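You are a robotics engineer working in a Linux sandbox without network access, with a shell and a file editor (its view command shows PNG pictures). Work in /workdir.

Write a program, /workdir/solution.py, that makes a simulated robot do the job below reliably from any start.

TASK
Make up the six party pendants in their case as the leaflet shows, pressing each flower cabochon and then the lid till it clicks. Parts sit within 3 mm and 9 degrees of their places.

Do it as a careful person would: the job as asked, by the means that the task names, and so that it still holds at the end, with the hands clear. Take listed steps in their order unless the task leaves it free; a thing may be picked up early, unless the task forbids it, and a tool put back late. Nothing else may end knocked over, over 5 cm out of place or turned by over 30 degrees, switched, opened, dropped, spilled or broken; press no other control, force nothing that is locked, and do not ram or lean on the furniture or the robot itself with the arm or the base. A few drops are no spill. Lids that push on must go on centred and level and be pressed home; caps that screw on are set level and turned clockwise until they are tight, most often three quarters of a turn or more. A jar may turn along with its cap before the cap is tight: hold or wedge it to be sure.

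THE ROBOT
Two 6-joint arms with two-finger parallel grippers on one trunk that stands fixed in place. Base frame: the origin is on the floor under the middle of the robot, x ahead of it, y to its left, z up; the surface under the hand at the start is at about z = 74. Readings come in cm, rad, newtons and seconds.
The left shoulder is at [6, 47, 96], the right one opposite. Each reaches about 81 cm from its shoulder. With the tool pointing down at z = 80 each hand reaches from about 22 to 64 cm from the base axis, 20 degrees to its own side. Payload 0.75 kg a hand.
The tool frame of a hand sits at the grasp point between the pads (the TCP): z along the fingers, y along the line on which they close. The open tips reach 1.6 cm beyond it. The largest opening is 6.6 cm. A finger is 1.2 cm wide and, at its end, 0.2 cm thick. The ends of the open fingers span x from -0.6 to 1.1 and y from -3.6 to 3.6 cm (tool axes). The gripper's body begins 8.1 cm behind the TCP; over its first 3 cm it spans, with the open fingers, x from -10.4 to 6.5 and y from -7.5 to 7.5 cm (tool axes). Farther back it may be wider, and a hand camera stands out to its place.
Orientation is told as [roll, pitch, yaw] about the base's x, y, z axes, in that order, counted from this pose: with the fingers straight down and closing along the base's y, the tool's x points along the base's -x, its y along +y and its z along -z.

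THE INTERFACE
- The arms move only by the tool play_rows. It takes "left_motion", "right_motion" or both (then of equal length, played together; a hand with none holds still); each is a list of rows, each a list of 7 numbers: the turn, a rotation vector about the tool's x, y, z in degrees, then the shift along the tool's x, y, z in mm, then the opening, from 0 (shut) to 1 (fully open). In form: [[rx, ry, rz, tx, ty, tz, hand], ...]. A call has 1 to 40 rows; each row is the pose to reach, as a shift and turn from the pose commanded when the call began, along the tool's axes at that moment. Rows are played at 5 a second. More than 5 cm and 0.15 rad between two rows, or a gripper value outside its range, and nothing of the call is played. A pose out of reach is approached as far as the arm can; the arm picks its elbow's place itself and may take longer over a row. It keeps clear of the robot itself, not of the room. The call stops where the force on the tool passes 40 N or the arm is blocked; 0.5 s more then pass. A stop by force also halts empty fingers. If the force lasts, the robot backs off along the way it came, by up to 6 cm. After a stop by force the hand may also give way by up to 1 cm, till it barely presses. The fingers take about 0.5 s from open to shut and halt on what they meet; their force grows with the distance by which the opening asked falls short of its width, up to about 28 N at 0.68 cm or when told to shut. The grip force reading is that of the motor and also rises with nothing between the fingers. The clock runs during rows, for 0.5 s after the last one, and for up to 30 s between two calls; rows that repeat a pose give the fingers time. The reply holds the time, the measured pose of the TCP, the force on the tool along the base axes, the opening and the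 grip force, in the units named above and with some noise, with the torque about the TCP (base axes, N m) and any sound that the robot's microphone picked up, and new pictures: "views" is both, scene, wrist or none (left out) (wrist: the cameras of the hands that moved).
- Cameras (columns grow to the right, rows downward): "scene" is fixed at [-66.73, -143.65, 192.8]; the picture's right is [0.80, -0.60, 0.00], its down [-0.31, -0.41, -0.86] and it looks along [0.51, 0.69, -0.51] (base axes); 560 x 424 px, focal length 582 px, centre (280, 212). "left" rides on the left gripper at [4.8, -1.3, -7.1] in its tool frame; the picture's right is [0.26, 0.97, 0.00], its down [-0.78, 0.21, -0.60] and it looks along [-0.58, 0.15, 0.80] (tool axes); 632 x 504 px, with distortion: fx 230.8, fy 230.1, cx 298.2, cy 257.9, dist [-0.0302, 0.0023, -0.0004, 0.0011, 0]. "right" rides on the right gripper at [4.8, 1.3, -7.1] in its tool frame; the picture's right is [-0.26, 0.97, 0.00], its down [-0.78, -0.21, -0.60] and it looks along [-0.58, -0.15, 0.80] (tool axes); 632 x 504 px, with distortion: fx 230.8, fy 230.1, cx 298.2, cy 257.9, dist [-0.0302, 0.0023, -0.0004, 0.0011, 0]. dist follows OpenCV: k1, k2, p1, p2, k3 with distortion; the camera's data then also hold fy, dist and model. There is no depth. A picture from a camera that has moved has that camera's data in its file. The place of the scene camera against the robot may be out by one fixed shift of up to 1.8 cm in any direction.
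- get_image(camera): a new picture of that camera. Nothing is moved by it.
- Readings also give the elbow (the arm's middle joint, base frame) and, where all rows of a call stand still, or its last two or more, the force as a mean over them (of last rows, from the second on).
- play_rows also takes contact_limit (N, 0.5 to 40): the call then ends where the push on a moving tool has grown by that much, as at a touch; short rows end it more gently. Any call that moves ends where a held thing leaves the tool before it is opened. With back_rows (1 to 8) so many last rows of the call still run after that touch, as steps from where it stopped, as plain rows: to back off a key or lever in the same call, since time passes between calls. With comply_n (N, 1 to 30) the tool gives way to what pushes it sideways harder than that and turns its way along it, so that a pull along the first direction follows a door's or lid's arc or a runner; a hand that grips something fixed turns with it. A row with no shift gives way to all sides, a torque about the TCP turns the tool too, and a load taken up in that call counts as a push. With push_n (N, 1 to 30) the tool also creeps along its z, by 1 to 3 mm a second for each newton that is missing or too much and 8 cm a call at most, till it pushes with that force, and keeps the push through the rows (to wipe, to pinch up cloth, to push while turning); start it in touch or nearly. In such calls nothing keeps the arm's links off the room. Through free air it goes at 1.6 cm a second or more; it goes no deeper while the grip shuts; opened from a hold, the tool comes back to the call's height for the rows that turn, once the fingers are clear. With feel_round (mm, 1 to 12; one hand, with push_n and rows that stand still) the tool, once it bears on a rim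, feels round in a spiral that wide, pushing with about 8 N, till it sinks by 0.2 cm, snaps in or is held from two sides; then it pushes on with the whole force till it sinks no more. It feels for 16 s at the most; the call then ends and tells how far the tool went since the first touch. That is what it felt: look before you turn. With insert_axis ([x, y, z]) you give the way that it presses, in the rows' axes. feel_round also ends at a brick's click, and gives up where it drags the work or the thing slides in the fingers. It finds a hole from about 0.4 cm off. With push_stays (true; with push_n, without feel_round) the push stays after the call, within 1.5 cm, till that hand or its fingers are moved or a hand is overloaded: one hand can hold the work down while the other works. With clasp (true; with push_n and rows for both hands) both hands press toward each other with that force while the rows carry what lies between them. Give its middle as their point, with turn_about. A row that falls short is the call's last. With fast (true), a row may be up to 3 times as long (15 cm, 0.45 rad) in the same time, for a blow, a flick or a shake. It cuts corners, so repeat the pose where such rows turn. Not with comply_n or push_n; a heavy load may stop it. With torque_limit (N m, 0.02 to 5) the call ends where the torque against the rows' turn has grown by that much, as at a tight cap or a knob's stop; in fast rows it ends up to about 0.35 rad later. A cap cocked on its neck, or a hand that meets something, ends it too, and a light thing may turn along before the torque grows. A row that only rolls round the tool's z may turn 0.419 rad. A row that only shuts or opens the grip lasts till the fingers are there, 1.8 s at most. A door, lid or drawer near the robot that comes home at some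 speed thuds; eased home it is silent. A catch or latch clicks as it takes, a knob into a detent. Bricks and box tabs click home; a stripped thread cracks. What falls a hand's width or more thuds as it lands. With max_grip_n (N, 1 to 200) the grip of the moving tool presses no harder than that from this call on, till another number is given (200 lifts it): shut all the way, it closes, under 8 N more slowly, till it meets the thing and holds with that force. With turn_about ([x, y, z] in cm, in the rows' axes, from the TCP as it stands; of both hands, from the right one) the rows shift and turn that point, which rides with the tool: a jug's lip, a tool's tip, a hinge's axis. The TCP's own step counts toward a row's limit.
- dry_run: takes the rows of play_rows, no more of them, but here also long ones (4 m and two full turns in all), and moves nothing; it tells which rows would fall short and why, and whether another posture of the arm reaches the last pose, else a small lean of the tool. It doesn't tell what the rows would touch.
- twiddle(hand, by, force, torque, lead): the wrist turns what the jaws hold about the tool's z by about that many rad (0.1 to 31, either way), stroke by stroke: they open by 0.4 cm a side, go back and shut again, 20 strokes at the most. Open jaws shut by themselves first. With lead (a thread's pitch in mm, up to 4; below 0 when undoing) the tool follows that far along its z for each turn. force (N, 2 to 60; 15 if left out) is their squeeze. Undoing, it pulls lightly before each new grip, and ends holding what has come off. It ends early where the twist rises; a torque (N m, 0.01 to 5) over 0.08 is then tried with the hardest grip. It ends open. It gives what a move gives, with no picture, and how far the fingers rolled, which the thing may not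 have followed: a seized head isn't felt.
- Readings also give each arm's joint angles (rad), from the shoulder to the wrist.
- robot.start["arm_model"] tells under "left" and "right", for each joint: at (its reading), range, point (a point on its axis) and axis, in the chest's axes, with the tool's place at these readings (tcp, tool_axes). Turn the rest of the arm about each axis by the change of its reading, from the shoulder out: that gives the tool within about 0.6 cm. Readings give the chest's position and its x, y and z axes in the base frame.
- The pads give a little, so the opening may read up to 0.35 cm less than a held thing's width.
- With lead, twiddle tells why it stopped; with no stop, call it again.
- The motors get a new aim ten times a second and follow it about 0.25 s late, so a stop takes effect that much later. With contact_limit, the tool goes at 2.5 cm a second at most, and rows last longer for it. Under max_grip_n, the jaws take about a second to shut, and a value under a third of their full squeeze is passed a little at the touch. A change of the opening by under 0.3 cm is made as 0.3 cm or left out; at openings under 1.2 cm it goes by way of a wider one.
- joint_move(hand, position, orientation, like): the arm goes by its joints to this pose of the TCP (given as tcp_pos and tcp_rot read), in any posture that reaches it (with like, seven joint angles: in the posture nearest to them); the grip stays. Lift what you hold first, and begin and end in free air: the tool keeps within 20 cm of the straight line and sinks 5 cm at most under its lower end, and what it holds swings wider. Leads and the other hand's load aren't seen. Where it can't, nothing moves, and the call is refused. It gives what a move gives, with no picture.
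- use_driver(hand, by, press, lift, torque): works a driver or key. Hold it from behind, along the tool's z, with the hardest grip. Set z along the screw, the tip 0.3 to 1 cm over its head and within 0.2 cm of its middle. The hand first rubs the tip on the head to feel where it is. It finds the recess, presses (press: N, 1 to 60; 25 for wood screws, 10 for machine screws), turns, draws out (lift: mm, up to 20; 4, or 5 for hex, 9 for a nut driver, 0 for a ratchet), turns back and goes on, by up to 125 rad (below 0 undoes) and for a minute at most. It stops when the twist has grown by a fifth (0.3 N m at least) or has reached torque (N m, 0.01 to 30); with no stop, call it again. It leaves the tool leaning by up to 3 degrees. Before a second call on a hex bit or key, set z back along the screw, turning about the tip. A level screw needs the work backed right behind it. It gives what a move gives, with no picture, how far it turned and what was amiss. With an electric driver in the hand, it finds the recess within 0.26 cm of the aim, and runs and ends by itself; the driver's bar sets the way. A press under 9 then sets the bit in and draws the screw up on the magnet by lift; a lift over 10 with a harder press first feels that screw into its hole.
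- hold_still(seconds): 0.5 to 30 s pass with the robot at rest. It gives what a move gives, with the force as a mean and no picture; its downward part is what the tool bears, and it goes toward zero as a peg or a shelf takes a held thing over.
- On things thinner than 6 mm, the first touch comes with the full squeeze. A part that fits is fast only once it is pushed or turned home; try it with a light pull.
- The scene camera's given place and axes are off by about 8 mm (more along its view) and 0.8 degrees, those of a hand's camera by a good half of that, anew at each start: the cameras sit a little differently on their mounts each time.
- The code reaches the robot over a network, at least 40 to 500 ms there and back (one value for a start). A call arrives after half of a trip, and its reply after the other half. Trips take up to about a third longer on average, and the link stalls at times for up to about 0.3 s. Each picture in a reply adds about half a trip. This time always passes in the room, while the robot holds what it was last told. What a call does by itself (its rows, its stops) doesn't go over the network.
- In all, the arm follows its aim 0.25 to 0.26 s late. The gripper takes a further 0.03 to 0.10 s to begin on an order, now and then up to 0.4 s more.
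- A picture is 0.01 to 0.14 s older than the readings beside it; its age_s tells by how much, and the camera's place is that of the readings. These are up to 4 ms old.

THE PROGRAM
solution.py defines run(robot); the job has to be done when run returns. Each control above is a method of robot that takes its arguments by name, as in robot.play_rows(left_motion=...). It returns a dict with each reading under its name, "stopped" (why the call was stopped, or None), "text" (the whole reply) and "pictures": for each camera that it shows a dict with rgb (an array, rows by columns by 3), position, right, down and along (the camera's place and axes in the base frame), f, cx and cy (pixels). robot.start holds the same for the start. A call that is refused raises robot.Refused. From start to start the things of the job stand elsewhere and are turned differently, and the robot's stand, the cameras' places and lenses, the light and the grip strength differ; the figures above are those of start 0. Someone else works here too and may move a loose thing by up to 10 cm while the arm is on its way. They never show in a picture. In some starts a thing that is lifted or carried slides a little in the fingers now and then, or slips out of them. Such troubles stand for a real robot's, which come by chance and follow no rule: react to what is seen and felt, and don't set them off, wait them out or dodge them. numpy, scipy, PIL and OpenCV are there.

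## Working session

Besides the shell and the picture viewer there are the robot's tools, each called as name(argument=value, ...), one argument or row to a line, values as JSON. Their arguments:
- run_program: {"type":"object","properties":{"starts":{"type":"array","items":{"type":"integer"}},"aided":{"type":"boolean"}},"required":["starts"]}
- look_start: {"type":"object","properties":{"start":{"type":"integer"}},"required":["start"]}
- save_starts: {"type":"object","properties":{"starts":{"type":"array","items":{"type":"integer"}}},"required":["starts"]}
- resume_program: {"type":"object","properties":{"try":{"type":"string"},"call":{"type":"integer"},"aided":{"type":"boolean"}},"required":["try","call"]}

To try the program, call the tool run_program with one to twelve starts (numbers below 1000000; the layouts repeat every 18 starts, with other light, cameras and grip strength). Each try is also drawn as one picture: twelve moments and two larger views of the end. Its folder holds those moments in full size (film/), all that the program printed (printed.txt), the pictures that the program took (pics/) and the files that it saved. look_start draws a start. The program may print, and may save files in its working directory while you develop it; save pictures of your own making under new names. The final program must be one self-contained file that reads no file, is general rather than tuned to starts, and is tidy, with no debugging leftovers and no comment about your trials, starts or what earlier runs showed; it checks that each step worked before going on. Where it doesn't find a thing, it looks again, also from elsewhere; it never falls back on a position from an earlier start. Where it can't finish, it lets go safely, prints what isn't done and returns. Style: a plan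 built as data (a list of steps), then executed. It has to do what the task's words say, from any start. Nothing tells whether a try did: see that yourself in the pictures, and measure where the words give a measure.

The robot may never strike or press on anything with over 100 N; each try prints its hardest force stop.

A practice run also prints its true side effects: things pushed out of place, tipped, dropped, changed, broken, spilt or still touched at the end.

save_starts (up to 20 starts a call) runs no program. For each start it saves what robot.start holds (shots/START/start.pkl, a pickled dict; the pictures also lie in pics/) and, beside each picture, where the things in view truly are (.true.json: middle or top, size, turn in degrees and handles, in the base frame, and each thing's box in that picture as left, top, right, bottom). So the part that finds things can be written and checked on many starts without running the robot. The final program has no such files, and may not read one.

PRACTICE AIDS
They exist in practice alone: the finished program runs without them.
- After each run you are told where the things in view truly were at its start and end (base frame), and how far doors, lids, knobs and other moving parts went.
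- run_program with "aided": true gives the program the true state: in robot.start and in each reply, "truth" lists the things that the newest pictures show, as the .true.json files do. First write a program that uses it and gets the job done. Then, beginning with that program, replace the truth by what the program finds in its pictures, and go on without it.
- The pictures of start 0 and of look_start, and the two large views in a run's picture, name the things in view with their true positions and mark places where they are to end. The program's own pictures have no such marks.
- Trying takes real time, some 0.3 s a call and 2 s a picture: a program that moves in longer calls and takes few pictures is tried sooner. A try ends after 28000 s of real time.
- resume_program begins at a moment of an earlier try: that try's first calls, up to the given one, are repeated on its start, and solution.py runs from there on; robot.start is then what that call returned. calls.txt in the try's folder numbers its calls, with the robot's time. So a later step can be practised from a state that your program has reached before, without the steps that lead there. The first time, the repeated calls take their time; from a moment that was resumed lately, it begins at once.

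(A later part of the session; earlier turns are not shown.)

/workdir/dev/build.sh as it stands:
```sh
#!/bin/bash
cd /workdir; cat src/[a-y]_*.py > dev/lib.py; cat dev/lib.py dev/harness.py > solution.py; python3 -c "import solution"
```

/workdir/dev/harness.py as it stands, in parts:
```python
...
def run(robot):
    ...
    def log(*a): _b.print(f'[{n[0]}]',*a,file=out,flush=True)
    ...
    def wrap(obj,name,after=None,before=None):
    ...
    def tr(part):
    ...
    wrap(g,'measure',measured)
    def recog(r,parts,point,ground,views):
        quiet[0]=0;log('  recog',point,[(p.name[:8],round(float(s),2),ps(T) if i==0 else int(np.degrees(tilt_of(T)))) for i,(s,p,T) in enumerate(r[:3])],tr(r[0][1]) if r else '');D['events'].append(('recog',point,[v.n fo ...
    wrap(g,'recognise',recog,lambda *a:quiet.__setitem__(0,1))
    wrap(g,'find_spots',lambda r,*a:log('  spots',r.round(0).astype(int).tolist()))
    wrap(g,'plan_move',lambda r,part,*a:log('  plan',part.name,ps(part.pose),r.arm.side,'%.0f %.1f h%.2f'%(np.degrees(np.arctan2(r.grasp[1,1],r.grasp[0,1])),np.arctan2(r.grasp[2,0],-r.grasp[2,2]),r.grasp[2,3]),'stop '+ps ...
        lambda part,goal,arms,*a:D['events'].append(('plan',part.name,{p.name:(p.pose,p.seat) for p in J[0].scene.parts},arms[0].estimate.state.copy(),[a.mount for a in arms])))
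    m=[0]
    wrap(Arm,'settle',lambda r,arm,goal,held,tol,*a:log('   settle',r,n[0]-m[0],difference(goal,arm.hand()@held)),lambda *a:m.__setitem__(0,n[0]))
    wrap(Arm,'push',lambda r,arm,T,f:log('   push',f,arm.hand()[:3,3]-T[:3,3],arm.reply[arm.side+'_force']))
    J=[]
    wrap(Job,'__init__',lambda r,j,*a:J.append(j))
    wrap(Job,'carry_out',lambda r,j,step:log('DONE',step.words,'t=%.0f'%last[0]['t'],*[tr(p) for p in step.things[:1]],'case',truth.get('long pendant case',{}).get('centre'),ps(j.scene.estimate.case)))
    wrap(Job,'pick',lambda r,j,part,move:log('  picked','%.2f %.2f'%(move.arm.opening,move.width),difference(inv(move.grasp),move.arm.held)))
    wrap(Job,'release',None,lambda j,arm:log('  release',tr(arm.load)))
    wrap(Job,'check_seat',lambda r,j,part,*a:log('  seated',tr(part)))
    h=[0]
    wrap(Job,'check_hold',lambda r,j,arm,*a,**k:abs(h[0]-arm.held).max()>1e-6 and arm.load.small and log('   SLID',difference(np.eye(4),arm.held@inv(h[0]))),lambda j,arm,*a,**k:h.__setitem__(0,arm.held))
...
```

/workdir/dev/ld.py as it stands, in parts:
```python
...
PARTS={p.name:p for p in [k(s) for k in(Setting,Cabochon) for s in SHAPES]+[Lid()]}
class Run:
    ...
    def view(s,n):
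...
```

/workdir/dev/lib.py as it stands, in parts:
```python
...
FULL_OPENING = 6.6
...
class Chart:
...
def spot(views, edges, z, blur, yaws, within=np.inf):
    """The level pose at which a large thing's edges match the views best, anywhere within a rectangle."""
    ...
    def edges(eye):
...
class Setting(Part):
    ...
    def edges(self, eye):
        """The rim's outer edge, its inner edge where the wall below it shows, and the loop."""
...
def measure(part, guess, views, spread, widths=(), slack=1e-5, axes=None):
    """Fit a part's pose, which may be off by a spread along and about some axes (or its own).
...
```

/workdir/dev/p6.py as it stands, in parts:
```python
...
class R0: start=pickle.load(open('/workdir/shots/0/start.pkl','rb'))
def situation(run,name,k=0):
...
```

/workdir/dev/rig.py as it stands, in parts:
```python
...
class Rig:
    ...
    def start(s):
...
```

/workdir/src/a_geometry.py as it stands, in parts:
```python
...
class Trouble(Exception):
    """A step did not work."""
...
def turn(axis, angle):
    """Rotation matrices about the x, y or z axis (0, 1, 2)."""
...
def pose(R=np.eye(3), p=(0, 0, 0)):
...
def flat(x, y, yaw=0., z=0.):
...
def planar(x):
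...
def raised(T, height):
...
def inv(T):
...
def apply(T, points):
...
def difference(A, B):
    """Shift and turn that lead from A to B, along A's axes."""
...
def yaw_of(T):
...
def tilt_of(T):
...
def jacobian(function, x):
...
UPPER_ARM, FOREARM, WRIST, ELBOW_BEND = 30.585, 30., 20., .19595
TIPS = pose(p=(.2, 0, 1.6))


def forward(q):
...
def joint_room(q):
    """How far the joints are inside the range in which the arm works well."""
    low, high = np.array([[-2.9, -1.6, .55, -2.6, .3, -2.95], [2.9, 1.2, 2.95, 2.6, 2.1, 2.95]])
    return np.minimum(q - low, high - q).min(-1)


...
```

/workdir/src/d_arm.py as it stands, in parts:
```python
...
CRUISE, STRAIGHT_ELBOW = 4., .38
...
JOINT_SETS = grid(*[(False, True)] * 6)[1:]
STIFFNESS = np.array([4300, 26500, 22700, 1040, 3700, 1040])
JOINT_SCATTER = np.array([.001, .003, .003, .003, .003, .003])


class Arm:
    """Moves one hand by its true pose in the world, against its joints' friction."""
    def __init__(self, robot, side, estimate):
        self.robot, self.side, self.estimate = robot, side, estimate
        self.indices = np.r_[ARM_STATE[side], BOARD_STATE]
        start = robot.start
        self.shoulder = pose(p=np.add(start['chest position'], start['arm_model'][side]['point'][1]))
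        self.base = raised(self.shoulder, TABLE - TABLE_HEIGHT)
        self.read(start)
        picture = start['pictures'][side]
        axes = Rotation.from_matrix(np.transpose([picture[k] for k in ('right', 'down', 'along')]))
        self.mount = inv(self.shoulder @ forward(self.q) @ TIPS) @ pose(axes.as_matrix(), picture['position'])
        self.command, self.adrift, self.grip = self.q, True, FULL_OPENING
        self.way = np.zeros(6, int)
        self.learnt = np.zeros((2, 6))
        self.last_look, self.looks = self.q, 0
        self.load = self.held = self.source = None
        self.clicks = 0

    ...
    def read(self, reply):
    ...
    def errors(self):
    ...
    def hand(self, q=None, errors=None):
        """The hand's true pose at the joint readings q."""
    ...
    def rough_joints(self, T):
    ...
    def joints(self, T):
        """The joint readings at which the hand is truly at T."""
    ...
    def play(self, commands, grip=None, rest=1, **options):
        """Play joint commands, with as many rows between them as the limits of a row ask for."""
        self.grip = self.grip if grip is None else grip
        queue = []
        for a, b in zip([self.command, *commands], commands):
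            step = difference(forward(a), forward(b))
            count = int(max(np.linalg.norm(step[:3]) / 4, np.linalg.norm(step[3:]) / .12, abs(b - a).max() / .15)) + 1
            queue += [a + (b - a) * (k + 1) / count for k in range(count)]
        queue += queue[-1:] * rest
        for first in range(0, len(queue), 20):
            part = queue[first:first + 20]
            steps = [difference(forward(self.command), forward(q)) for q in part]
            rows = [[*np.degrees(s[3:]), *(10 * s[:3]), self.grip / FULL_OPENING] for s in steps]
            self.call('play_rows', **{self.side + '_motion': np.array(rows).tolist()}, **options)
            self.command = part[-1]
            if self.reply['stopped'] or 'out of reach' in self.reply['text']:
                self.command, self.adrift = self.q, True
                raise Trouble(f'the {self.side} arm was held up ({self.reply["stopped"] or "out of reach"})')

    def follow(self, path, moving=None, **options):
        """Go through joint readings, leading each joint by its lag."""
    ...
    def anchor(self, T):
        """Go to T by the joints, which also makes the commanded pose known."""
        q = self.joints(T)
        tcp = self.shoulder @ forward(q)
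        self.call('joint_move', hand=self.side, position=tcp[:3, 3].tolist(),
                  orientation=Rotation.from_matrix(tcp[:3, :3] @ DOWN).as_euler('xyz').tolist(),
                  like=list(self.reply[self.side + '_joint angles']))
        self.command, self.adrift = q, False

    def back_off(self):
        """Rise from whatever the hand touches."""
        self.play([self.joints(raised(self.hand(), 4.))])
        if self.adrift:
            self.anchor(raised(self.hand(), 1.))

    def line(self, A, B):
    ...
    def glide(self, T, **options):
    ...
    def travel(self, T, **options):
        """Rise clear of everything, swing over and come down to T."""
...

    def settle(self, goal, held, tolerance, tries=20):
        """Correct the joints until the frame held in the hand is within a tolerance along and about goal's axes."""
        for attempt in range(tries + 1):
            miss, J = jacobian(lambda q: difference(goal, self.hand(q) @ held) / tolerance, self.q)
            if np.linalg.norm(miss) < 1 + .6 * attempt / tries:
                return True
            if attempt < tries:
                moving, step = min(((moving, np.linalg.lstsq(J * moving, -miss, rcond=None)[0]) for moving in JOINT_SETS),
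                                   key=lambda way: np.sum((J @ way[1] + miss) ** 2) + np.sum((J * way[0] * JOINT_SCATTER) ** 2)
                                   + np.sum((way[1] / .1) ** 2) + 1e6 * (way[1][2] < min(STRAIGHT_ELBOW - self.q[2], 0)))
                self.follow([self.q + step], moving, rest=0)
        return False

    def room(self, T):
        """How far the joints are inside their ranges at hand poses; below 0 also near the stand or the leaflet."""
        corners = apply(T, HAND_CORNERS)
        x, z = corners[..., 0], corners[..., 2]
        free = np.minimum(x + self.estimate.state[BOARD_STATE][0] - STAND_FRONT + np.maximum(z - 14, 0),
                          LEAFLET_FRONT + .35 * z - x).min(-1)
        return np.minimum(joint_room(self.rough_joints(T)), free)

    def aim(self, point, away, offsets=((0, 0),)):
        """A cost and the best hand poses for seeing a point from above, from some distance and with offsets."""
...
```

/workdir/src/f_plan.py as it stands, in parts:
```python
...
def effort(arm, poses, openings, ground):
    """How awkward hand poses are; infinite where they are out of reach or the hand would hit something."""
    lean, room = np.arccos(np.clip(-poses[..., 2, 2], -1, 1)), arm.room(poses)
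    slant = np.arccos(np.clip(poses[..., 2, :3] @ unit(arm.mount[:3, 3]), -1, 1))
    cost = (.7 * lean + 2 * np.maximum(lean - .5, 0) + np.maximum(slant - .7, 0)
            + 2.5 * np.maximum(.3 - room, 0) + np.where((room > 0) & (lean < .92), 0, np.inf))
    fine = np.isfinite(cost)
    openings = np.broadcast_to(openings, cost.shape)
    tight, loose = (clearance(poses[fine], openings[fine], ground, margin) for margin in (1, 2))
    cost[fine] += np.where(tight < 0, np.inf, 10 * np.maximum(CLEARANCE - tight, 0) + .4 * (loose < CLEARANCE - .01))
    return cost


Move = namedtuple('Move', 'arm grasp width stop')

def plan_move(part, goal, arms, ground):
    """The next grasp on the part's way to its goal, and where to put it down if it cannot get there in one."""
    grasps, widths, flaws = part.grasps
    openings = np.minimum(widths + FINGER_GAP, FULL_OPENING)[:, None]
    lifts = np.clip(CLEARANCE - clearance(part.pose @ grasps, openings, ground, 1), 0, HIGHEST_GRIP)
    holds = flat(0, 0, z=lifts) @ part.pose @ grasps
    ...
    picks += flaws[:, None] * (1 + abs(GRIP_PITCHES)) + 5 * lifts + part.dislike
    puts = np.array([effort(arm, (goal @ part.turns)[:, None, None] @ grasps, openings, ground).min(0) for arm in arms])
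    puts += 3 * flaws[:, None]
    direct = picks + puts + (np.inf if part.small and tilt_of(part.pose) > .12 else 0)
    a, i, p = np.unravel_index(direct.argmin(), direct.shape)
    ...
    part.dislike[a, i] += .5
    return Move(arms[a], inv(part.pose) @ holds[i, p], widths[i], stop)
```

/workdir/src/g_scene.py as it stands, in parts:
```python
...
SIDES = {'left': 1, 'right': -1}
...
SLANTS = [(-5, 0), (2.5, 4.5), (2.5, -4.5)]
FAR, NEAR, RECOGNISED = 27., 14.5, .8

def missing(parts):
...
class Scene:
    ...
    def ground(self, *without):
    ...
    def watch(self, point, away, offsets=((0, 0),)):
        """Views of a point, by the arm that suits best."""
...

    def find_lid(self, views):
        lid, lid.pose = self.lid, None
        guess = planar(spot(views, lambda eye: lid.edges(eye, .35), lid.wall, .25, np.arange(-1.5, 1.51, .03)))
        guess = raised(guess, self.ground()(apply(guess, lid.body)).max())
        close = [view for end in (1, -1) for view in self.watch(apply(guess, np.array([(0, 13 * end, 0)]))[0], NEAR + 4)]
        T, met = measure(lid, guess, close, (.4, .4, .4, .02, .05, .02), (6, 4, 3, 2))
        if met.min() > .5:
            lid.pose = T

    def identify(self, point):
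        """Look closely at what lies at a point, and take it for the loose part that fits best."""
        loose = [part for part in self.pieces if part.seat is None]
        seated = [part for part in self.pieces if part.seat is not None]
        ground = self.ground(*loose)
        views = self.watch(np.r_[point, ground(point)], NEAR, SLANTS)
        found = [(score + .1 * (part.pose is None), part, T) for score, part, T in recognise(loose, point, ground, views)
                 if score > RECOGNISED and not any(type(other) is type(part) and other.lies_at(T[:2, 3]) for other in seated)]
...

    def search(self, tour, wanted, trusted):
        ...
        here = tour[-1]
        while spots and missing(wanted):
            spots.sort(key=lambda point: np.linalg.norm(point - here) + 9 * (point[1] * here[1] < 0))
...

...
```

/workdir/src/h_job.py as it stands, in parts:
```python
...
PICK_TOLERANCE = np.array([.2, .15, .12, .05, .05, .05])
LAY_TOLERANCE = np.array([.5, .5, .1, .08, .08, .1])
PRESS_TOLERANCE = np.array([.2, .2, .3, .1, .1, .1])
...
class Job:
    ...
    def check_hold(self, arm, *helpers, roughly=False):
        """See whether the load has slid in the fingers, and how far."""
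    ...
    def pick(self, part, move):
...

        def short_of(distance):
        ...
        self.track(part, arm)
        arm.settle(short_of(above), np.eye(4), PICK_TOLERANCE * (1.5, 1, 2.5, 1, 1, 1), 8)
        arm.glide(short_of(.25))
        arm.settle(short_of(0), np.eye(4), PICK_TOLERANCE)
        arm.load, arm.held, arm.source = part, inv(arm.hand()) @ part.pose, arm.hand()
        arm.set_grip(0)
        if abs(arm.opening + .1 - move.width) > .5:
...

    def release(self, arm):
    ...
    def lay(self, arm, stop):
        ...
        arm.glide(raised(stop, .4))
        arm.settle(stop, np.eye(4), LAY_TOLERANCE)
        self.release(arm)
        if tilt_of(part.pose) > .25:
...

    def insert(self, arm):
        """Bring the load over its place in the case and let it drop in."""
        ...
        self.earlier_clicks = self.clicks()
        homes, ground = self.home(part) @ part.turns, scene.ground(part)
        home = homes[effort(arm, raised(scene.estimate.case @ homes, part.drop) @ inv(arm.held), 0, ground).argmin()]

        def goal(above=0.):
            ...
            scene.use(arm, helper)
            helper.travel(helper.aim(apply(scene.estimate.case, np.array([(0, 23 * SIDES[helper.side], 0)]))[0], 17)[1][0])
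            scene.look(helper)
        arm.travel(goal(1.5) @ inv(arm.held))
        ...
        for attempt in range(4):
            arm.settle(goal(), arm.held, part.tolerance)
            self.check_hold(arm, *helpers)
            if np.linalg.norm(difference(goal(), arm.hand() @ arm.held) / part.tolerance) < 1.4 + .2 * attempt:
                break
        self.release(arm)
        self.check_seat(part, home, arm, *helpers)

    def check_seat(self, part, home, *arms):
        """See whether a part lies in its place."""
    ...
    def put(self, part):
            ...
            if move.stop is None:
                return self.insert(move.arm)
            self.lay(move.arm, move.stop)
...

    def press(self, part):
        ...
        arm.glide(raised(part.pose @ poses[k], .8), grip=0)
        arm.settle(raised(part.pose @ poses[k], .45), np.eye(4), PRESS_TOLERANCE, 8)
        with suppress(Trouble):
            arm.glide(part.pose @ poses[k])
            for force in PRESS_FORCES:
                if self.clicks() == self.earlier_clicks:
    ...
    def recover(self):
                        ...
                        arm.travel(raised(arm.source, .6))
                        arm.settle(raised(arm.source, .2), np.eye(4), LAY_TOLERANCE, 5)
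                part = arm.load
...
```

```bash
cd /workdir; awk '/DONE press the green/{f=1} f' runs/019_start16/out.txt | cut -c1-170 | sed 's/np\.//g; s/array//g' | head -70
```

```text
[919] DONE press the green cabochon home t=1508 ([56.1, -10.2, 76.8], -90.0, 0) case [56.6, 3.8, 75.8] (3.14 -0.23 0.00 y-1 t0)
[919]   plan lid (-7.50 0.01 -0.01 y-0 t0) left 180 0.3 h1.02 direct ([46.0, 4.0, 76.2], -90.0, 0)
[924]    reg left False (True_, 2, ([40]), ([40])) (3.14 -0.23 0.00 y-1 t0)
[924]    m lid [-0.    0.05 -0.01  0.    0.    0.  ] [0.99]
[926]    m lid [-0.02 -0.02 -0.05  0.   -0.   -0.  ] [0.97]
[928]    settle True 2 [-0.    0.16 -0.01 -0.01 -0.01  0.01]
[932]    settle True 3 [ 0.17 -0.06  0.    0.    0.   -0.  ]
[934]    m lid [-0.    0.04 -0.    0.    0.    0.  ] [1.]
[935]   picked 5.83 5.90 [-0.06  0.19 -0.06 -0.    0.   -0.01]
[940]    m lid [ 0.01  0.01  0.02 -0.   -0.    0.  ] [1.   0.55]
[943]    m lid [-0. -0. -0.  0. -0. -0.] [1.   0.55]
[963]    settle False 20 [ 0.55 -0.35  1.23 -0.01 -0.02 -0.  ]
[965]    m lid [-0.    0.03 -0.01  0.    0.    0.  ] [1.   0.55]
[985]    settle False 20 [ 0.52 -0.29  1.19 -0.01 -0.02 -0.  ]
[987]    m lid [ 0.    0.   -0.01  0.   -0.    0.  ] [1.   0.55]
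[1007]    settle False 20 [ 0.48 -0.37  1.25 -0.01 -0.01 -0.  ]
[1009]    m lid [ 0.01 -0.01 -0.01  0.   -0.    0.  ] [1.  0.6]
[1029]    settle False 20 [ 0.49 -0.41  1.24 -0.01 -0.02 -0.  ]
[1031]    m lid [ 0.    0.01 -0.01  0.    0.    0.  ] [1.   0.65]
[1031]   release ([57.1, 3.4, 79.0], -90.0, 1)
[1035]    m lid [ 0.11 -0.57 -1.08 -0.   -0.01  0.  ] [0.48 0.15]
[1035] PRINT put the lid on: the lid did not drop into its place
[1048]    m lid [ 0.04 -0.44 -0.22 -0.    0.05  0.  ] [0.48 0.48]
[1048]   spots [[3, 8], [2, 14], [2, -3], [2, -16], [2, 2], [3, -10], [9, 6], [6, 18], [8, -5], [8, -8]]
[1054]   recog [ 8.25 -5.25] [] 
[1060]   recog [ 8.25 -7.75] [] 
[1066]   recog [  2.5  -15.75] [] 
[1077]   recog [9.25 6.5 ] [] 
[1083]   recog [ 5.5 18.5] [] 
[1113]    m lid [-0.04  0.32  0.13  0.    0.06  0.01] [0.43 0.49]
[1113]   spots [[3, 8], [2, -14], [3, -3], [4, 14], [2, 3], [2, -8], [10, 15], [9, 11], [8, -5]]
[1119]   recog [ 8.5  -4.75] [] 
[1128]   recog [ 9.25 10.75] [] 
[1132]    reg left True (True, 1, ([ 66, 107, 261]), ([ 66, 107, 100])) (2.66 0.15 0.00 y1 t0)
[1134]    reg left True (True, 1, ([ 53, 124, 315]), ([ 53, 108,  32])) (2.45 -0.97 0.00 y1 t0)
[1134]   recog [ 9.5 15. ] [] 
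[1173]    m lid [-0.16 -0.01  0.56  0.02  0.02  0.01] [0.44 0.48]
[1173]   spots [[2, 6], [2, -6], [2, 11], [2, -17], [2, -12], [2, 0]]
[1179]   recog [  2.5  -17.25] [] 
[1185]   recog [  2.5 -11.5] [] 
[1191]   recog [ 2.5  -5.75] [] 
[1201]   recog [ 2.25 -0.25] [] 
[1203]    reg left False (True_, 2, ([96]), ([96])) (2.43 -0.97 0.00 y1 t0)
[1207]   recog [ 2.25 11.  ] [] 
[1209]    reg left False (True_, 2, ([123]), ([123])) (2.46 -2.78 0.00 y1 t0)
[1239]    m lid [-0.21 -0.07 -1.4   0.02  0.01  0.  ] [0.73 0.8 ]
[1239]   spots [[2, 6], [2, -17], [2, 12], [2, -5], [2, -12], [2, 0], [6, -20]]
[1239]   plan lid (3.46 -3.74 0.83 y0 t1) left 180 0.5 h1.10 direct ([56.8, 0.2, 77.4], -90.0, 13)
[1244]    m lid [-0.04  0.23  0.28  0.01  0.    0.  ] [0.87]
[1246]    m lid [ 0.   -0.    0.01  0.    0.    0.  ] [0.88]
[1254]    settle False 8 [ 0.76 -0.38 -0.97 -0.02 -0.01  0.01]
[1275]    settle False 20 [ 0.87 -0.54 -0.94 -0.   -0.    0.01]
[1276] PRINT put the lid on: the fingers did not close on the lid as they should
[1287]    m lid [-0.08 -0.33 -0.22 -0.    0.01  0.  ] [0.4  0.19]
[1287]   spots [[2, 6], [1, 11], [2, -6], [3, -12], [2, -18], [2, -25], [1, 0], [9, 7], [8, 1], [-6, -33]]
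[1295]   recog [8.5  0.75] [] 
[1301]   recog [9.   6.75] [] 
[1310]   recog [  2.25 -25.  ] [] 
[1316]   recog [ -6.25 -33.25] [] 
[1349]    m lid [-0.81 -0.33  0.52 -0.03  0.05 -0.01] [0.62 0.02]
[1349]   spots [[2, 5], [2, -17], [2, -6], [2, -11], [2, 12], [2, 0], [9, 12], [8, 0], [9, 4]]
[1359]   recog [ 8.25 -0.25] [] 
[1365]   recog [8.75 4.5 ] [] 
[1371]   recog [ 9.25 12.25] [] 
[1409]    m lid [ 0.43 -0.01 -2.11 -0.02 -0.12 -0.02] [0.56 0.7 ]
[1409]   spots [[2, 6], [2, -6], [2, 11], [2, -17], [2, -12], [4, 0]]
[1409] PRINT put the lid on: no grasp leads the lid to its place
[1422]    m lid [-0.63  0.58  0.25 -0.    0.07 -0.02] [0.56 0.67]
[1422]   spots [[2, 6], [1, 12], [2, -6], [2, -12], [2, -17], [1, 0], [2, -24], [9, 10], [8, -15]]
[1422]   plan lid (4.72 -5.74 2.48 y-3 t4) right 0 0.5 h1.10 direct ([58.4, -1.4, 77.3], -93.0, 23)
```

```bash
cd /workdir/dev; cat > q3.py <<'E'
from p6 import *
def qs(run,name,ns,k=0):
    R,est,arms,part,g=situation(run,name,k)
    for n in ns:
        d=R.V[n];a=arms[d['side']=='right'];print(n,d['side'],d['hand'][:3,3],d['hand'][:3,2],'q',a.joints(d['hand']),'rough',a.rough_joints(d['hand']),'room %.2f'%a.room(d['hand']))
    print([a.errors()[:6] for a in arms])
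if __name__=='__main__':
    qs('019_start10','purple cabochon',[882,887,889,910,931,952,973])
    R=Run('019_start16');qs('019_start16','lid',[n for n in R.V if 936<=n<=987])
    print([(j['range']) for j in R0.start['arm_model']['left']] if isinstance(R0.start['arm_model']['left'],list) else R0.start['arm_model']['left']['range'])
E
python3 q3.py
```

```text
882 right [ -6.82 -16.57   3.12] [-0.46  0.02 -0.89] q [0.74 1.22 0.47 0.27 1.77 0.81] rough [0.74 1.22 0.47 0.27 1.77 0.81] room -0.08
887 right [ -6.6  -16.52   3.68] [-0.46  0.02 -0.89] q [0.74 1.21 0.46 0.26 1.78 0.81] rough [0.74 1.21 0.46 0.26 1.78 0.81] room -0.09
889 right [ -6.59 -16.59   2.96] [-0.46  0.02 -0.89] q [0.74 1.21 0.48 0.27 1.75 0.8 ] rough [0.74 1.22 0.48 0.27 1.76 0.8 ] room -0.07
910 right [ 2.46 -8.37  1.86] [-0.02  0.41 -0.91] q [0.74 1.19 0.55 0.29 1.12 0.68] rough [0.74 1.19 0.55 0.29 1.12 0.68] room -0.00
931 right [ 2.2  -8.81  1.78] [-0.03  0.39 -0.92] q [0.74 1.19 0.55 0.28 1.14 0.74] rough [0.74 1.19 0.55 0.28 1.14 0.74] room 0.00
952 right [ 1.77 -9.82  1.83] [-0.06  0.33 -0.94] q [0.74 1.2  0.5  0.24 1.24 0.8 ] rough [0.74 1.21 0.5  0.25 1.24 0.8 ] room -0.05
973 right [  1.29 -10.08   1.66] [-0.07  0.34 -0.94] q [0.74 1.16 0.59 0.26 1.19 0.8 ] rough [0.74 1.16 0.59 0.26 1.19 0.8 ] room 0.04
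[array([-0.  ,  0.  ,  0.01,  0.01,  0.  ,  0.03]), array([-0.02,  0.  ,  0.  ,  0.07,  0.04, -0.07])]
937 right [  3.02 -25.35   7.26] [-0.06  0.19 -0.98] q [0.39 0.86 0.97 0.22 1.28 1.58] rough [0.39 0.86 0.97 0.22 1.28 1.58] room 0.34
939 left [3.16 5.14 4.08] [ 0.   -0.29 -0.96] q [-0.55  1.11  0.6  -0.28  1.26 -2.12] rough [-0.55  1.11  0.6  -0.28  1.26 -2.12] room 0.05
940 right [  3.02 -25.34   7.26] [-0.06  0.19 -0.98] q [0.39 0.86 0.97 0.22 1.28 1.58] rough [0.39 0.86 0.97 0.22 1.28 1.58] room 0.34
942 left [3.39 5.14 3.92] [ 0.01 -0.29 -0.96] q [-0.55  1.11  0.61 -0.28  1.25 -2.11] rough [-0.55  1.11  0.61 -0.28  1.25 -2.11] room 0.06
943 right [  3.02 -25.34   7.26] [-0.06  0.19 -0.98] q [0.39 0.86 0.97 0.22 1.28 1.58] rough [0.39 0.86 0.97 0.22 1.28 1.58] room 0.34
964 left [3.69 5.05 3.82] [ 0.02 -0.3  -0.95] q [-0.55  1.11  0.61 -0.28  1.23 -2.1 ] rough [-0.55  1.11  0.61 -0.28  1.23 -2.1 ] room 0.06
965 right [  3.03 -25.33   7.27] [-0.06  0.19 -0.98] q [0.39 0.86 0.97 0.22 1.28 1.58] rough [0.39 0.86 0.97 0.22 1.28 1.58] room 0.34
986 left [3.69 5.06 3.81] [ 0.02 -0.3  -0.95] q [-0.55  1.11  0.61 -0.28  1.23 -2.1 ] rough [-0.55  1.11  0.61 -0.28  1.23 -2.1 ] room 0.06
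987 right [  3.03 -25.33   7.27] [-0.06  0.19 -0.98] q [0.39 0.86 0.97 0.22 1.28 1.58] rough [0.39 0.86 0.97 0.22 1.28 1.58] room 0.34
[array([-0.  , -0.  ,  0.  ,  0.01,  0.02,  0.05]), array([ 0.  , -0.01,  0.  , -0.01,  0.02,  0.06])]
[[-3.05433, 3.05433], [-1.81514, 1.22173], [0.0, 0.0], [0.03491, 3.10669], [-3.05433, 3.05433], [-1.8326, 2.19911], [-3.05433, 3.05433]]
```

```bash
cd /workdir/dev; grep -E '!!' ../runs/019_start16/out.txt | grep -v "None \[" | cut -c1-250 | head -5; python3 - <<'E'
from ld import *
R=Run('019_start16')
ims=[np.clip(R.view(n).rgb[...,::-1],0,255).astype(np.uint8) for n in (964,965)]
cv2.imwrite('/tmp/o.png',np.hstack(ims))
E
sed -n 936,948p ../runs/019_start16/calls.txt
```

```text
[705]    !!reach [[0.42, -0.85, 0.33, -2.56], [-0.82, -0.51, -0.27, -10.33], [0.4, -0.15, -0.9, 2.14]] [ 0.9   1.23  0.48 -0.44  1.45 -1.19] ['right hand out of reach, approached as far as the arm can: row 2 (row 2: joint 2 at its end (1 is at the sh
[837]    !! right snap stopped in row 3 (right hand): the force on the tool passed its limit at 40 N (the readings are from after the stop); the commanded pose is now the measured one [-15.0, -10.8, 0.9] [ 2.67 -8.9   2.48] 0.0
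936 1538.0 s play_rows
937 1538.8 s play_rows
938 1541.3 s play_rows
939 1542.1 s play_rows
940 1543.2 s play_rows
941 1544.3 s play_rows
942 1545.1 s play_rows
943 1546.0 s play_rows
944 1547.0 s play_rows
945 1548.1 s play_rows
946 1549.0 s play_rows
947 1549.8 s play_rows
948 1550.6 s play_rows
```

View /tmp/o.png

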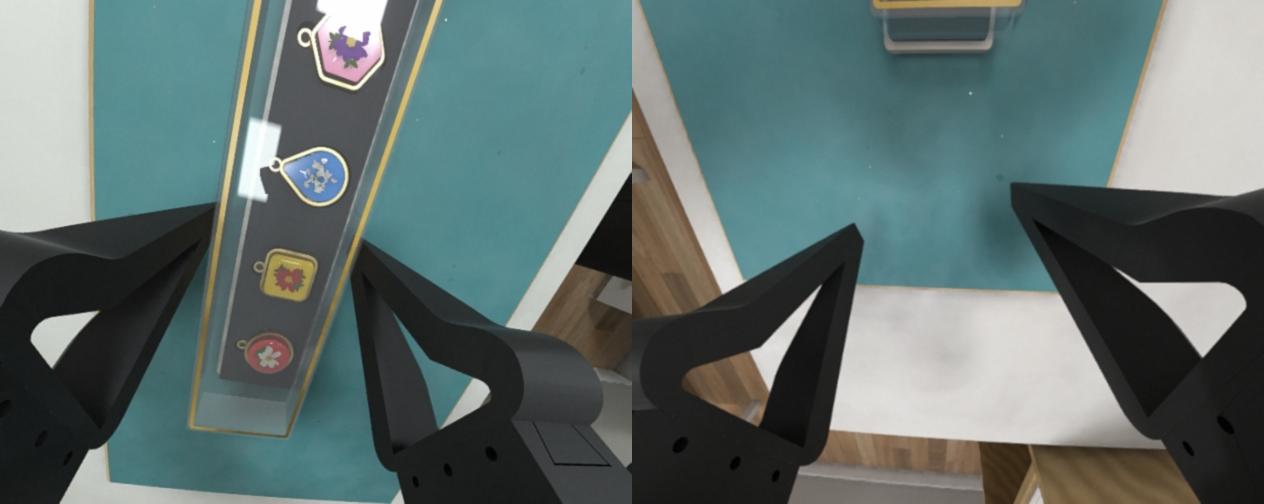

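```bash
cd /workdir; cat > solution.py <<'E'
def run(robot):
    def show(r): print(r['left_tcp_pos'],r['left_joint angles'],r['left_force'],r['stopped'])
    print(robot.start['text'][:900])
    show(robot.start)
    for k in range(5):
        r=robot.play_rows(left_motion=[[0,0,0,-1.5,0,5,0]]*2);show(r)
    print(r['text'][:500])
E
```

```text
(no output)
```

resume_program(
  try="019_start16",
  call=955,
)

```text
start 16: the program ran to its end; ended at 1562 s after 5 calls; force stops 1, the hardest at 40 N; side effects: pp lid is still touched; picture: runs/020_start16/film.png
truly, at the start (base frame, cm): round pendant setting middle [37.5, 17.7, 75.0], turned 179.0 degrees; square pendant setting middle [64.9, 20.3, 75.5], turned 61.0 degrees; teardrop pendant setting middle [39.4, 24.0, 75.5], turned -91.0 degrees; oval pendant setting middle [46.4, 32.8, 75.5], turned 76.0 degrees; triangle pendant setting middle [69.2, 30.8, 75.0], turned -40.0 degrees; red flower cabochon middle [58.9, -28.5, 75.7], turned -57.0 degrees; yellow flower cabochon middle [39.7, -31.8, 74.6], turned -73.0 degrees; blue flower cabochon middle [59.5, -17.8, 75.7], turned -48.0 degrees; pink flower cabochon middle [38.7, -12.5, 75.7], turned -16.0 degrees; purple flower cabochon middle [50.4, -34.9, 74.6], turned 58.0 degrees; green flower cabochon middle [70.2, -21.3, 74.9], turned -47.0 degrees; clear pendant case lid middle [46.0, 4.0, 76.2], turned -90.0 degrees; teal project board middle [53.5, 4.0, 74.5], turned -90.0 degrees; long pendant case middle [57.0, 4.0, 75.8], turned -90.0 degrees
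truly, at the end (base frame, cm): round pendant setting middle [56.8, 17.9, 76.3], turned -90.0 degrees; square pendant setting middle [56.7, 12.3, 76.3], turned -91.0 degrees; teardrop pendant setting middle [56.7, 6.6, 76.3], turned -90.0 degrees; hexagon pendant setting middle [56.6, 1.0, 76.3], turned -90.0 degrees; oval pendant setting middle [56.6, -4.6, 76.3], turned -85.0 degrees; triangle pendant setting middle [56.4, -10.2, 76.3], turned -90.0 degrees; pink flower cabochon middle [56.3, 1.1, 76.8], turned 88.0 degrees; purple flower cabochon middle [56.3, -4.6, 76.8], turned -86.0 degrees; green flower cabochon middle [56.1, -10.2, 76.8], turned -90.0 degrees; clear pendant case lid middle [57.3, 3.2, 77.8], turned -91.0 degrees; long pendant case middle [56.6, 3.8, 75.8], turned -91.0 degrees; teal project board middle [53.5, 4.0, 74.5], turned -90.0 degrees; pendant set leaflet middle [89.7, 6.5, 87.3], turned -88.0 degrees
t: 1556.3
left_tcp_pos: [57.17, 9.81, 80.53]
left_tcp_rot: [-0.015, 0.332, 1.618]
left_force: [14.9, -8.2, 0.5]
left_mean force: [14.19, -8.97, 0.86]
left_torque: [0.33, 0.26, -0.09]
left_gripper_width: 5.83
left_finger_force: 32.9
left_joint angles: [0.546, 1.108, 0.0, 0.616, 0.281, 1.225, 2.096]
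left_elbow: [31.19, 31.72, 103.99]
right_tcp_pos: [56.64, -21.7, 83.82]
right_tcp_rot: [0.026, 0.213, -1.25]
right_force: [-19.3, -9.0, 0.5]
right_mean force: [-19.65, -8.01, 0.73]
right_torque: [0.02, -0.3, 0.02]
right_gripper_width: 6.59
right_finger_force: 0.0
right_joint angles: [0.389, 0.862, 0.0, 0.967, 0.222, 1.279, 1.58]
right_elbow: [30.7, -36.91, 111.0]
left joints allow a turn about the tool's z of: [5.061, -0.873]
chest position: [-0.0, 0.0, 95.99]
chest axes: [[1.0, 0.0, 0.0], [0.0, 1.0, 0.0], [0.0, 0.0, 1.0]]
stops so far: 1, the hardest at 40 N
[57.17, 9.81, 80.53] [0.546, 1.108, 0.0, 0.616, 0.281, 1.225, 2.096] [14.9, -8.2, 0.5] None
[57.21, 9.79, 80.51] [0.546, 1.108, 0.0, 0.62, 0.283, 1.222, 2.094] [-10.6, 6.2, 2.2] None
[57.34, 9.69, 80.35] [0.546, 1.112, 0.0, 0.62, 0.283, 1.21, 2.091] [-1.0, 0.6, 3.5] None
[57.2, 9.77, 79.33] [0.546, 1.129, 0.0, 0.618, 0.284, 1.206, 2.091] [-26.1, 15.9, 1.6] None
[57.39, 9.63, 79.31] [0.546, 1.131, 0.0, 0.616, 0.286, 1.196, 2.086] [-8.2, 4.4, 5.0] None
[57.43, 9.54, 79.28] [0.546, 1.133, 0.0, 0.616, 0.29, 1.19, 2.08] [0.3, 0.8, 7.5] None
t: 1561.5
left_tcp_pos: [57.43, 9.54, 79.28]
left_tcp_rot: [-0.026, 0.344, 1.611]
left_force: [0.3, 0.8, 7.5]
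left_torque: [0.46, 0.51, -0.19]
left_gripper_width: 5.83
left_finger_force: 34.0
left_joint angles: [0.546, 1.133, 0.0, 0.616, 0.29, 1.19, 2.08]
left_elbow: [31.4, 31.59, 103.3]
right_tcp_pos: [56.64, -21.7, 83.82]
right_tcp_rot: [0.026, 0.213, -1.25]
right_force: [-19.5, -7.5, 0.6]
right_torque: [0.0, -0.21, 0.03]
right_gripper_width: 6.59
right_finger_force: 0.1
right_joint angles: [0
```

```bash
cd /workdir; cat > dev/ed.py <<'E'
def sub(f,a,b):
    f='/workdir/'+f;s=open(f).read();assert s.count(a)==1,(f,a,s.count(a));open(f,'w').write(s.replace(a,b))
def between(f,a,b,new):
    f='/workdir/'+f;s=open(f).read();i=s.index(a);j=s.index(b,i) if b else len(s);open(f,'w').write(s[:i]+new+s[j:])
E
grep -h "settle" runs/019_start{8,14}/out.txt runs/018_*/out.txt | awk '{print $3,$4}' | sort | uniq -c | sort -k2,2 -k3n | tr '\n' ';'; cd dev; python3 - <<'E'
from ed import *
sub('src/a_geometry.py','[2.9, 1.2, 2.95, 2.6, 2.1, 2.95]','[2.9, 1.18, 2.95, 2.6, 2.1, 2.95]')
sub('src/a_geometry.py','''TIPS = pose(p=(.2, 0, 1.6))
''','''TIPS = pose(p=(.2, 0, 1.6))
JOINT_STOPS = np.array([[-3.04, -1.8, .3, -3.04, -1.8, -3.04], [3.04, 1.21, 3.09, 3.04, 2.19, 3.04]])
''')
sub('src/d_arm.py','''        queue = []
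        for a, b''','''        commands, queue = np.clip(commands, *JOINT_STOPS), []
        for a, b''')
sub('src/d_arm.py','''        q = self.joints(T)
        tcp = self.shoulder''','''        q = np.clip(self.joints(T), *JOINT_STOPS)
        tcp = self.shoulder''')
sub('src/d_arm.py',"self.command, self.adrift, self.grip = self.q, True, FULL_OPENING","self.command, self.grip = self.q, FULL_OPENING")
sub('src/d_arm.py',"self.command, self.adrift = self.q, True","self.command = self.q")
sub('src/d_arm.py',"self.command, self.adrift = q, False","self.command = q")
sub('src/d_arm.py','''        self.play([self.joints(raised(self.hand(), 4.))])
        if self.adrift:
            self.anchor(raised(self.hand(), 1.))
''','''        if self.hand()[2, 3] < 2 * CRUISE:
            self.play([self.joints(raised(self.hand(), 4.))])
        self.anchor(raised(self.hand(), 1.))
''')
between('src/d_arm.py','    def settle(','    def room(','''    def correction(self, miss, J):
        """The joints to move, and their steps: few joints, since each one that moves adds its own scatter."""
        def cost(moving, step):
            straightens = step[2] < min(STRAIGHT_ELBOW - self.q[2], 0)
            return sum(np.sum(v ** 2) for v in (J @ step + miss, J * moving * JOINT_SCATTER, step / .1, 1e3 * straightens))
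        ways = [(moving, np.linalg.lstsq(J * moving, -miss, rcond=None)[0]) for moving in JOINT_SETS]
        return min(ways, key=lambda way: cost(*way))

    def settle(self, goal, tolerance, held=np.eye(4), tries=14):
        """Correct the joints until a frame held in the hand is within a tolerance along and about goal's axes."""
        learnt = self.learnt.copy()
        for attempt in range(tries + 1):
            miss, J = jacobian(lambda q: difference(goal, self.hand(q) @ held) / tolerance, self.q)
            if np.linalg.norm(miss) < (1 + .6 * attempt / tries if attempt < tries else 3):
                return
            if attempt == tries or (abs(miss * tolerance) > FAR_OFF).any():
                break
            moving, step = self.correction(miss, J)
            self.follow([self.q + step], moving, rest=0)
        self.learnt = learnt
        raise Trouble(f'the {self.side} hand did not get to its place')

''')
sub('src/d_arm.py','''JOINT_SCATTER = np.array([.001, .003, .003, .003, .003, .003])
''','''JOINT_SCATTER = np.array([.001, .003, .003, .003, .003, .003])
FAR_OFF = np.array([2.5, 2.5, 3, .25, .25, .25])
''')
# planner
sub('src/f_plan.py','''    puts = np.array([effort(arm, (goal @ part.turns)[:, None, None] @ grasps, openings, ground).min(0) for arm in arms])
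    puts += 3 * flaws[:, None]
''','''    endings = np.array([effort(arm, (goal @ part.turns)[:, None, None] @ grasps, openings, ground) for arm in arms])
    puts = endings.min(1) + 3 * flaws[:, None]
''')
sub('src/f_plan.py',"holds[i, p], widths[i], stop)","holds[i, p], widths[i], stop, part.turns[endings[a, :, i, p].argmin()])")
sub('src/f_plan.py',"'arm grasp width stop'","'arm grasp width stop turn'")
sub('src/f_plan.py',"+ 2.5 * np.maximum(.3 - room, 0) +","+ 2.5 * np.maximum(.3 - room, 0) + 8 * np.maximum(.1 - room, 0) +")
# job
sub('src/h_job.py','''        arm.settle(short_of(above), np.eye(4), PICK_TOLERANCE * (1.5, 1, 2.5, 1, 1, 1), 8)
        arm.glide(short_of(.25))
        arm.settle(short_of(0), np.eye(4), PICK_TOLERANCE)
        arm.load, arm.held, arm.source = part, inv(arm.hand()) @ part.pose, arm.hand()
''','''        arm.settle(short_of(above), PICK_TOLERANCE * (1.5, 1, 2.5, 1, 1, 1))
        arm.load, arm.held, arm.source = part, inv(grasp), short_of(0)
        arm.glide(short_of(.25))
        arm.settle(short_of(0), PICK_TOLERANCE)
        arm.source = arm.hand()
''')
sub('src/h_job.py','''        arm.settle(stop, np.eye(4), LAY_TOLERANCE)
''','''        with suppress(Trouble):
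            arm.settle(stop, LAY_TOLERANCE, tries=8)
''')
sub('src/h_job.py','''    def insert(self, arm):''','''    def insert(self, arm, home):''')
sub('src/h_job.py','''        homes, ground = self.home(part) @ part.turns, scene.ground(part)
        home = homes[effort(arm, raised(scene.estimate.case @ homes, part.drop) @ inv(arm.held), 0, ground).argmin()]
''','')
sub('src/h_job.py',"return self.insert(move.arm)","return self.insert(move.arm, self.home(part) @ move.turn)")
sub('src/h_job.py','''            helper.travel(helper.aim(apply(scene.estimate.case, np.array([(0, 23 * SIDES[helper.side], 0)]))[0], 17)[1][0])
''','''            side, gripped = SIDES[helper.side], (home @ inv(arm.held))[1, 3]
            end = scene.estimate.case @ flat(0, side * max(19, 23 + side * gripped))
            helper.travel(helper.aim(end[:3, 3], 17)[1][0])
''')
sub('src/h_job.py','''            arm.settle(goal(), arm.held, part.tolerance)
            self.check_hold(arm, *helpers)
            if np.linalg.norm(difference(goal(), arm.hand() @ arm.held) / part.tolerance) < 1.4 + .2 * attempt:
                break
        self.release(arm)
        self.check_seat(part, home, arm, *helpers)
''','''            arm.settle(goal(), part.tolerance, arm.held)
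            self.check_hold(arm, *helpers)
            if np.linalg.norm(difference(goal(), arm.hand() @ arm.held) / part.tolerance) < 1.4 + .15 * attempt ** 2:
                self.release(arm)
                return self.check_seat(part, home, arm, *helpers)
        raise Trouble(f'the {part.name} does not come to rest over its place')
''')
sub('src/h_job.py',"arm.settle(raised(part.pose @ poses[k], .45), np.eye(4), PRESS_TOLERANCE, 8)","arm.settle(raised(part.pose @ poses[k], .45), PRESS_TOLERANCE)")
sub('src/h_job.py',"arm.settle(raised(arm.source, .2), np.eye(4), LAY_TOLERANCE, 5)","arm.settle(raised(arm.source, .2), LAY_TOLERANCE, tries=5)")
# scene
between('src/g_scene.py','    def find_lid(','    def identify(','''    def find_lid(self, views):
        """Spot the lid by its gold line and measure it from both ends; it may also lie on the case, level or not."""
        lid, lid.pose = self.lid, None
        place = planar(spot(views, lambda eye: lid.edges(eye, .35), lid.wall + .5, .25, np.arange(-1.5, 1.51, .03)))
        ends = apply(place, np.array([(0, 13, 1), (0, -13, 1)]))
        close = [view for end in ends for view in self.watch(end, NEAR + 4, LID_SLANTS)]
        best = .6
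        for height, roll in LID_RESTS:
            guess = place @ pose(turn(1, roll), (0, 0, lid.wall + height)) @ pose(p=(0, 0, -lid.wall))
            T, met = measure(lid, guess, close, (.5, .6, .4, .025, .08, .02), (8, 5, 3, 2))
            if met.mean() > best:
                best, lid.pose = met.mean(), T
            if best > .85:
                return

''')
sub('src/g_scene.py','''FAR, NEAR, RECOGNISED''','''LID_SLANTS = [(-3.5, 3.5), (2.5, -3.5)]
LID_RESTS = [(0, 0), (1, 0), (2.2, 0), (-1, 0), (1.2, .25), (1.2, -.25), (1, .5), (1, -.5)]
FAR, NEAR, RECOGNISED''')
sub('src/g_scene.py',"while spots and missing(wanted):","while spots and any(part.small for part in missing(wanted)):")
sub('dev/harness.py',"""    wrap(Arm,'settle',lambda r,arm,goal,held,tol,*a:log('   settle',r,n[0]-m[0],difference(goal,arm.hand()@held)),lambda *a:m.__setitem__(0,n[0]))
""","""    _settle=Arm.settle
    def settle(arm,goal,tol,held=np.eye(4),**k):
        m=n[0];ok=False
        try: _settle(arm,goal,tol,held,**k);ok=True
        finally: log('   settle',ok,n[0]-m,difference(goal,arm.hand()@held),*([arm.q,arm.command-arm.q,arm.reply[arm.side+'_force']] if n[0]-m>7 or not ok else []))
    Arm.settle=settle
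""")
E
cd ..; dev/build.sh; cd dev; python3 p7.py | uniq | cut -c1-140 | grep -E "green|blue|triangle|no grasp"
python3 - <<'E'
from ld import *
import time
R=Run('019_start16');lid=PARTS['lid']
for e in R.E:
    if e[0]=='measure' and e[1]=='lid' and len(e[3])==2 and e[3][0]>1036 and R.V[e[3][1]]['hand'][2,3]>6:
        close=[R.view(n) for n in e[3]];place=flat(*e[2][:2,3],yaw_of(e[2]));out=[];t0=time.time()
        for height,roll in LID_RESTS:
            guess = place @ pose(turn(1, roll), (0, 0, lid.wall + height)) @ pose(p=(0, 0, -lid.wall))
            T, met = measure(lid, guess, close, (.5, .6, .4, .025, .08, .02), (8, 5, 3, 2));out.append((met.mean(),T))
        m,T=max(out,key=lambda o:o[0]);tr=R.V[e[3][1]]['truth'];t=tr['clear pendant case lid']
        print(e[3],np.array([o[0] for o in out]),apply(T,np.array([(0,0,1.13)]))[0],'t%.0f'%np.degrees(tilt_of(T)),np.array(t['centre'])-tr['teal project board']['centre']-(0,0,.55),t['tilt'],'%.0fs'%(time.time()-t0))
E
```

```text
      3 False 20;     34 True 0;    249 True 1;     70 True 2;     35 True 3;     22 True 4;      7 True 5;     11 True 6;     14 True 7;      6 True 8;      6 True 9;      2 True 10;      3 True 11;      2 True 13;      4 True 14;      2 True 17;      1 True 19;018_start0 blue cabochon [ 15.19 -16.03  -0.3 ] t41 right 120 1.0 h0.73 [-13.56  -9.     0.58] resid 0.50
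018_start10 green cabochon [ 15.83 -17.36  -0.74] t33 right -60 -1.1 h0.98 [-13.24 -30.21   0.58] resid 0.60
018_start14 triangle setting [-14.41  34.86  -0.38] t32 left 120 -0.1 h0.37 [-13.33  -2.99   0.37] resid 0.00
018_start14 green cabochon [-15.82 -33.02  -0.12] t90 right 90 1.6 h1.09 [-13.68 -27.     0.65] resid 0.90
018_start16 triangle setting [15.16 26.29 -0.24] t45 left -150 1.2 h0.91 [-13.05  -6.07   0.53] resid 0.70
018_start16 green cabochon [ 16.3  -25.56  -0.89] t27 right 180 -1.0 h0.97 [-13.36 -29.79   0.58] resid 0.50
[1042, 1048] [0.49 0.81 0.47 0.65 0.86 0.62 0.94 0.59] [ 5.44 -0.56  2.2 ] t23 [ 5.4  -0.5   2.25] 23 0s
[1108, 1113] [0.45 0.45 0.43 0.48 0.43 0.47 0.43 0.47] [10.85 -0.96  1.  ] t5 [ 5.4  -0.5   2.25] 23 0s
[1167, 1173] [0.47 0.46 0.41 0.47 0.44 0.46 0.41 0.44] [ 9.49 -3.02  1.56] t4 [ 4.   -3.    2.45] 17 0s
[1233, 1239] [0.89 0.91 0.79 0.69 0.92 0.77 0.93 0.77] [ 3.31 -3.82  2.39] t15 [ 3.3  -3.8   2.35] 13 0s
[1283, 1287] [0.3  0.3  0.3  0.3  0.31 0.29 0.32 0.28] [ -0.36 -12.48   2.14] t21 [ 5.   -4.3   2.15] 23 0s
[1343, 1349] [0.74 0.68 0.4  0.72 0.94 0.68 0.92 0.43] [ 5.05 -4.34  2.21] t23 [ 5.   -4.3   2.15] 23 0s
[1404, 1409] [0.86 0.75 0.68 0.85 0.99 0.69 0.98 0.69] [ 4.95 -5.4   2.27] t24 [ 4.9  -5.4   2.25] 23 0s
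[1417, 1422] [0.87 0.8  0.75 0.83 0.92 0.73 0.84 0.73] [ 4.95 -5.41  2.16] t23 [ 4.9  -5.4   2.25] 23 0s
[1436, 1441] [0.87 0.81 0.73 0.83 0.93 0.76 0.84 0.74] [ 4.95 -5.42  2.15] t23 [ 4.9  -5.4   2.25] 23 0s
[1499, 1505] [0.63 0.67 0.41 0.6  0.92 0.67 0.94 0.64] [ 4.95 -5.39  2.21] t23 [ 4.9  -5.4   2.25] 23 0s
[1566, 1571] [0.86 0.91 0.75 0.85 0.95 0.74 0.95 0.78] [ 4.97 -5.92  2.25] t23 [ 5.   -5.9   2.25] 23 0s
[1585, 1590] [0.79 0.76 0.59 0.78 0.92 0.73 0.93 0.72] [ 4.97 -5.93  2.22] t23 [ 5.   -5.9   2.25] 23 0s
[1603, 1609] [0.67 0.87 0.45 0.6  0.89 0.62 0.89 0.6 ] [ 4.98 -5.93  2.16] t23 [ 5.   -5.9   2.25] 23 0s
[1667, 1673] [0.83 0.81 0.57 0.83 0.94 0.77 0.94 0.75] [ 5.17 -6.13  2.31] t24 [ 5.2  -6.1   2.25] 23 0s
[1682, 1684] [0.42 0.72 0.49 0.71 0.72 0.5  0.74 0.42] [  4.93 -12.09   2.26] t23 [ 5.2  -6.1   2.25] 23 0s
[1740, 1745] [0.77 0.76 0.58 0.77 0.93 0.74 0.94 0.75] [ 5.18 -6.13  2.24] t23 [ 5.2  -6.1   2.25] 23 0s
[1754, 1756] [0.71 0.74 0.49 0.71 0.72 0.5  0.73 0.38] [  4.93 -11.96   2.25] t23 [ 5.2  -6.1   2.25] 23 0s
[1814, 1820] [0.79 0.8  0.59 0.81 0.95 0.75 0.94 0.75] [ 5.17 -6.13  2.28] t24 [ 5.2  -6.1   2.25] 23 0s
[1831, 1833] [0.72 0.54 0.5  0.72 0.73 0.5  0.74 0.42] [  4.95 -11.57   2.24] t23 [ 5.2  -6.1   2.25] 23 0s
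[1892, 1898] [0.87 0.79 0.75 0.87 0.95 0.76 0.95 0.79] [ 5.17 -6.12  2.32] t24 [ 5.2  -6.1   2.25] 23 0s
[1911, 1917] [0.33 0.2  0.32 0.35 0.23 0.31 0.2  0.32] [11.06  5.7   0.69] t9 [ 5.2  -6.1   2.25] 23 0s
[1999, 2004] [0.84 0.9  0.89 0.69 0.89 0.75 0.8  0.77] [ 3.78 -6.22  2.33] t12 [ 3.8  -6.2   2.45] 12 0s
[2021, 2022] [0.36 0.5  0.96 0.37 0.46 0.41 0.25 0.4 ] [ 2.62 -2.94  4.23] t5 [ 2.6  -2.9   4.25] 5 0s
[2024, 2025] [0.9  0.91 0.9  0.42 0.9  0.9  0.9  0.78] [ 2.57 -2.97  2.44] t1 [ 2.5  -2.9   2.55] 1 0s
[2046, 2047] [0.92 0.92 0.93 0.39 0.92 0.92 0.91 0.37] [ 2.58 -2.9   2.53] t0 [ 2.6  -2.9   2.55] 0 0s
[2068, 2069] [0.81 0.93 0.87 0.35 0.92 0.93 0.79 0.81] [ 2.57 -2.82  2.59] t1 [ 2.5  -2.8   2.65] 1 0s
[2079, 2080] [0.8  0.93 0.92 0.34 0.92 0.93 0.82 0.51] [ 2.47 -2.98  2.64] t0 [ 2.4  -3.    2.65] 0 0s
[2083, 2084] [0.92 0.92 0.91 0.81 0.92 0.92 0.91 0.8 ] [ 2.47 -2.91  1.84] t0 [ 2.4  -2.9   1.85] 0 0s
```

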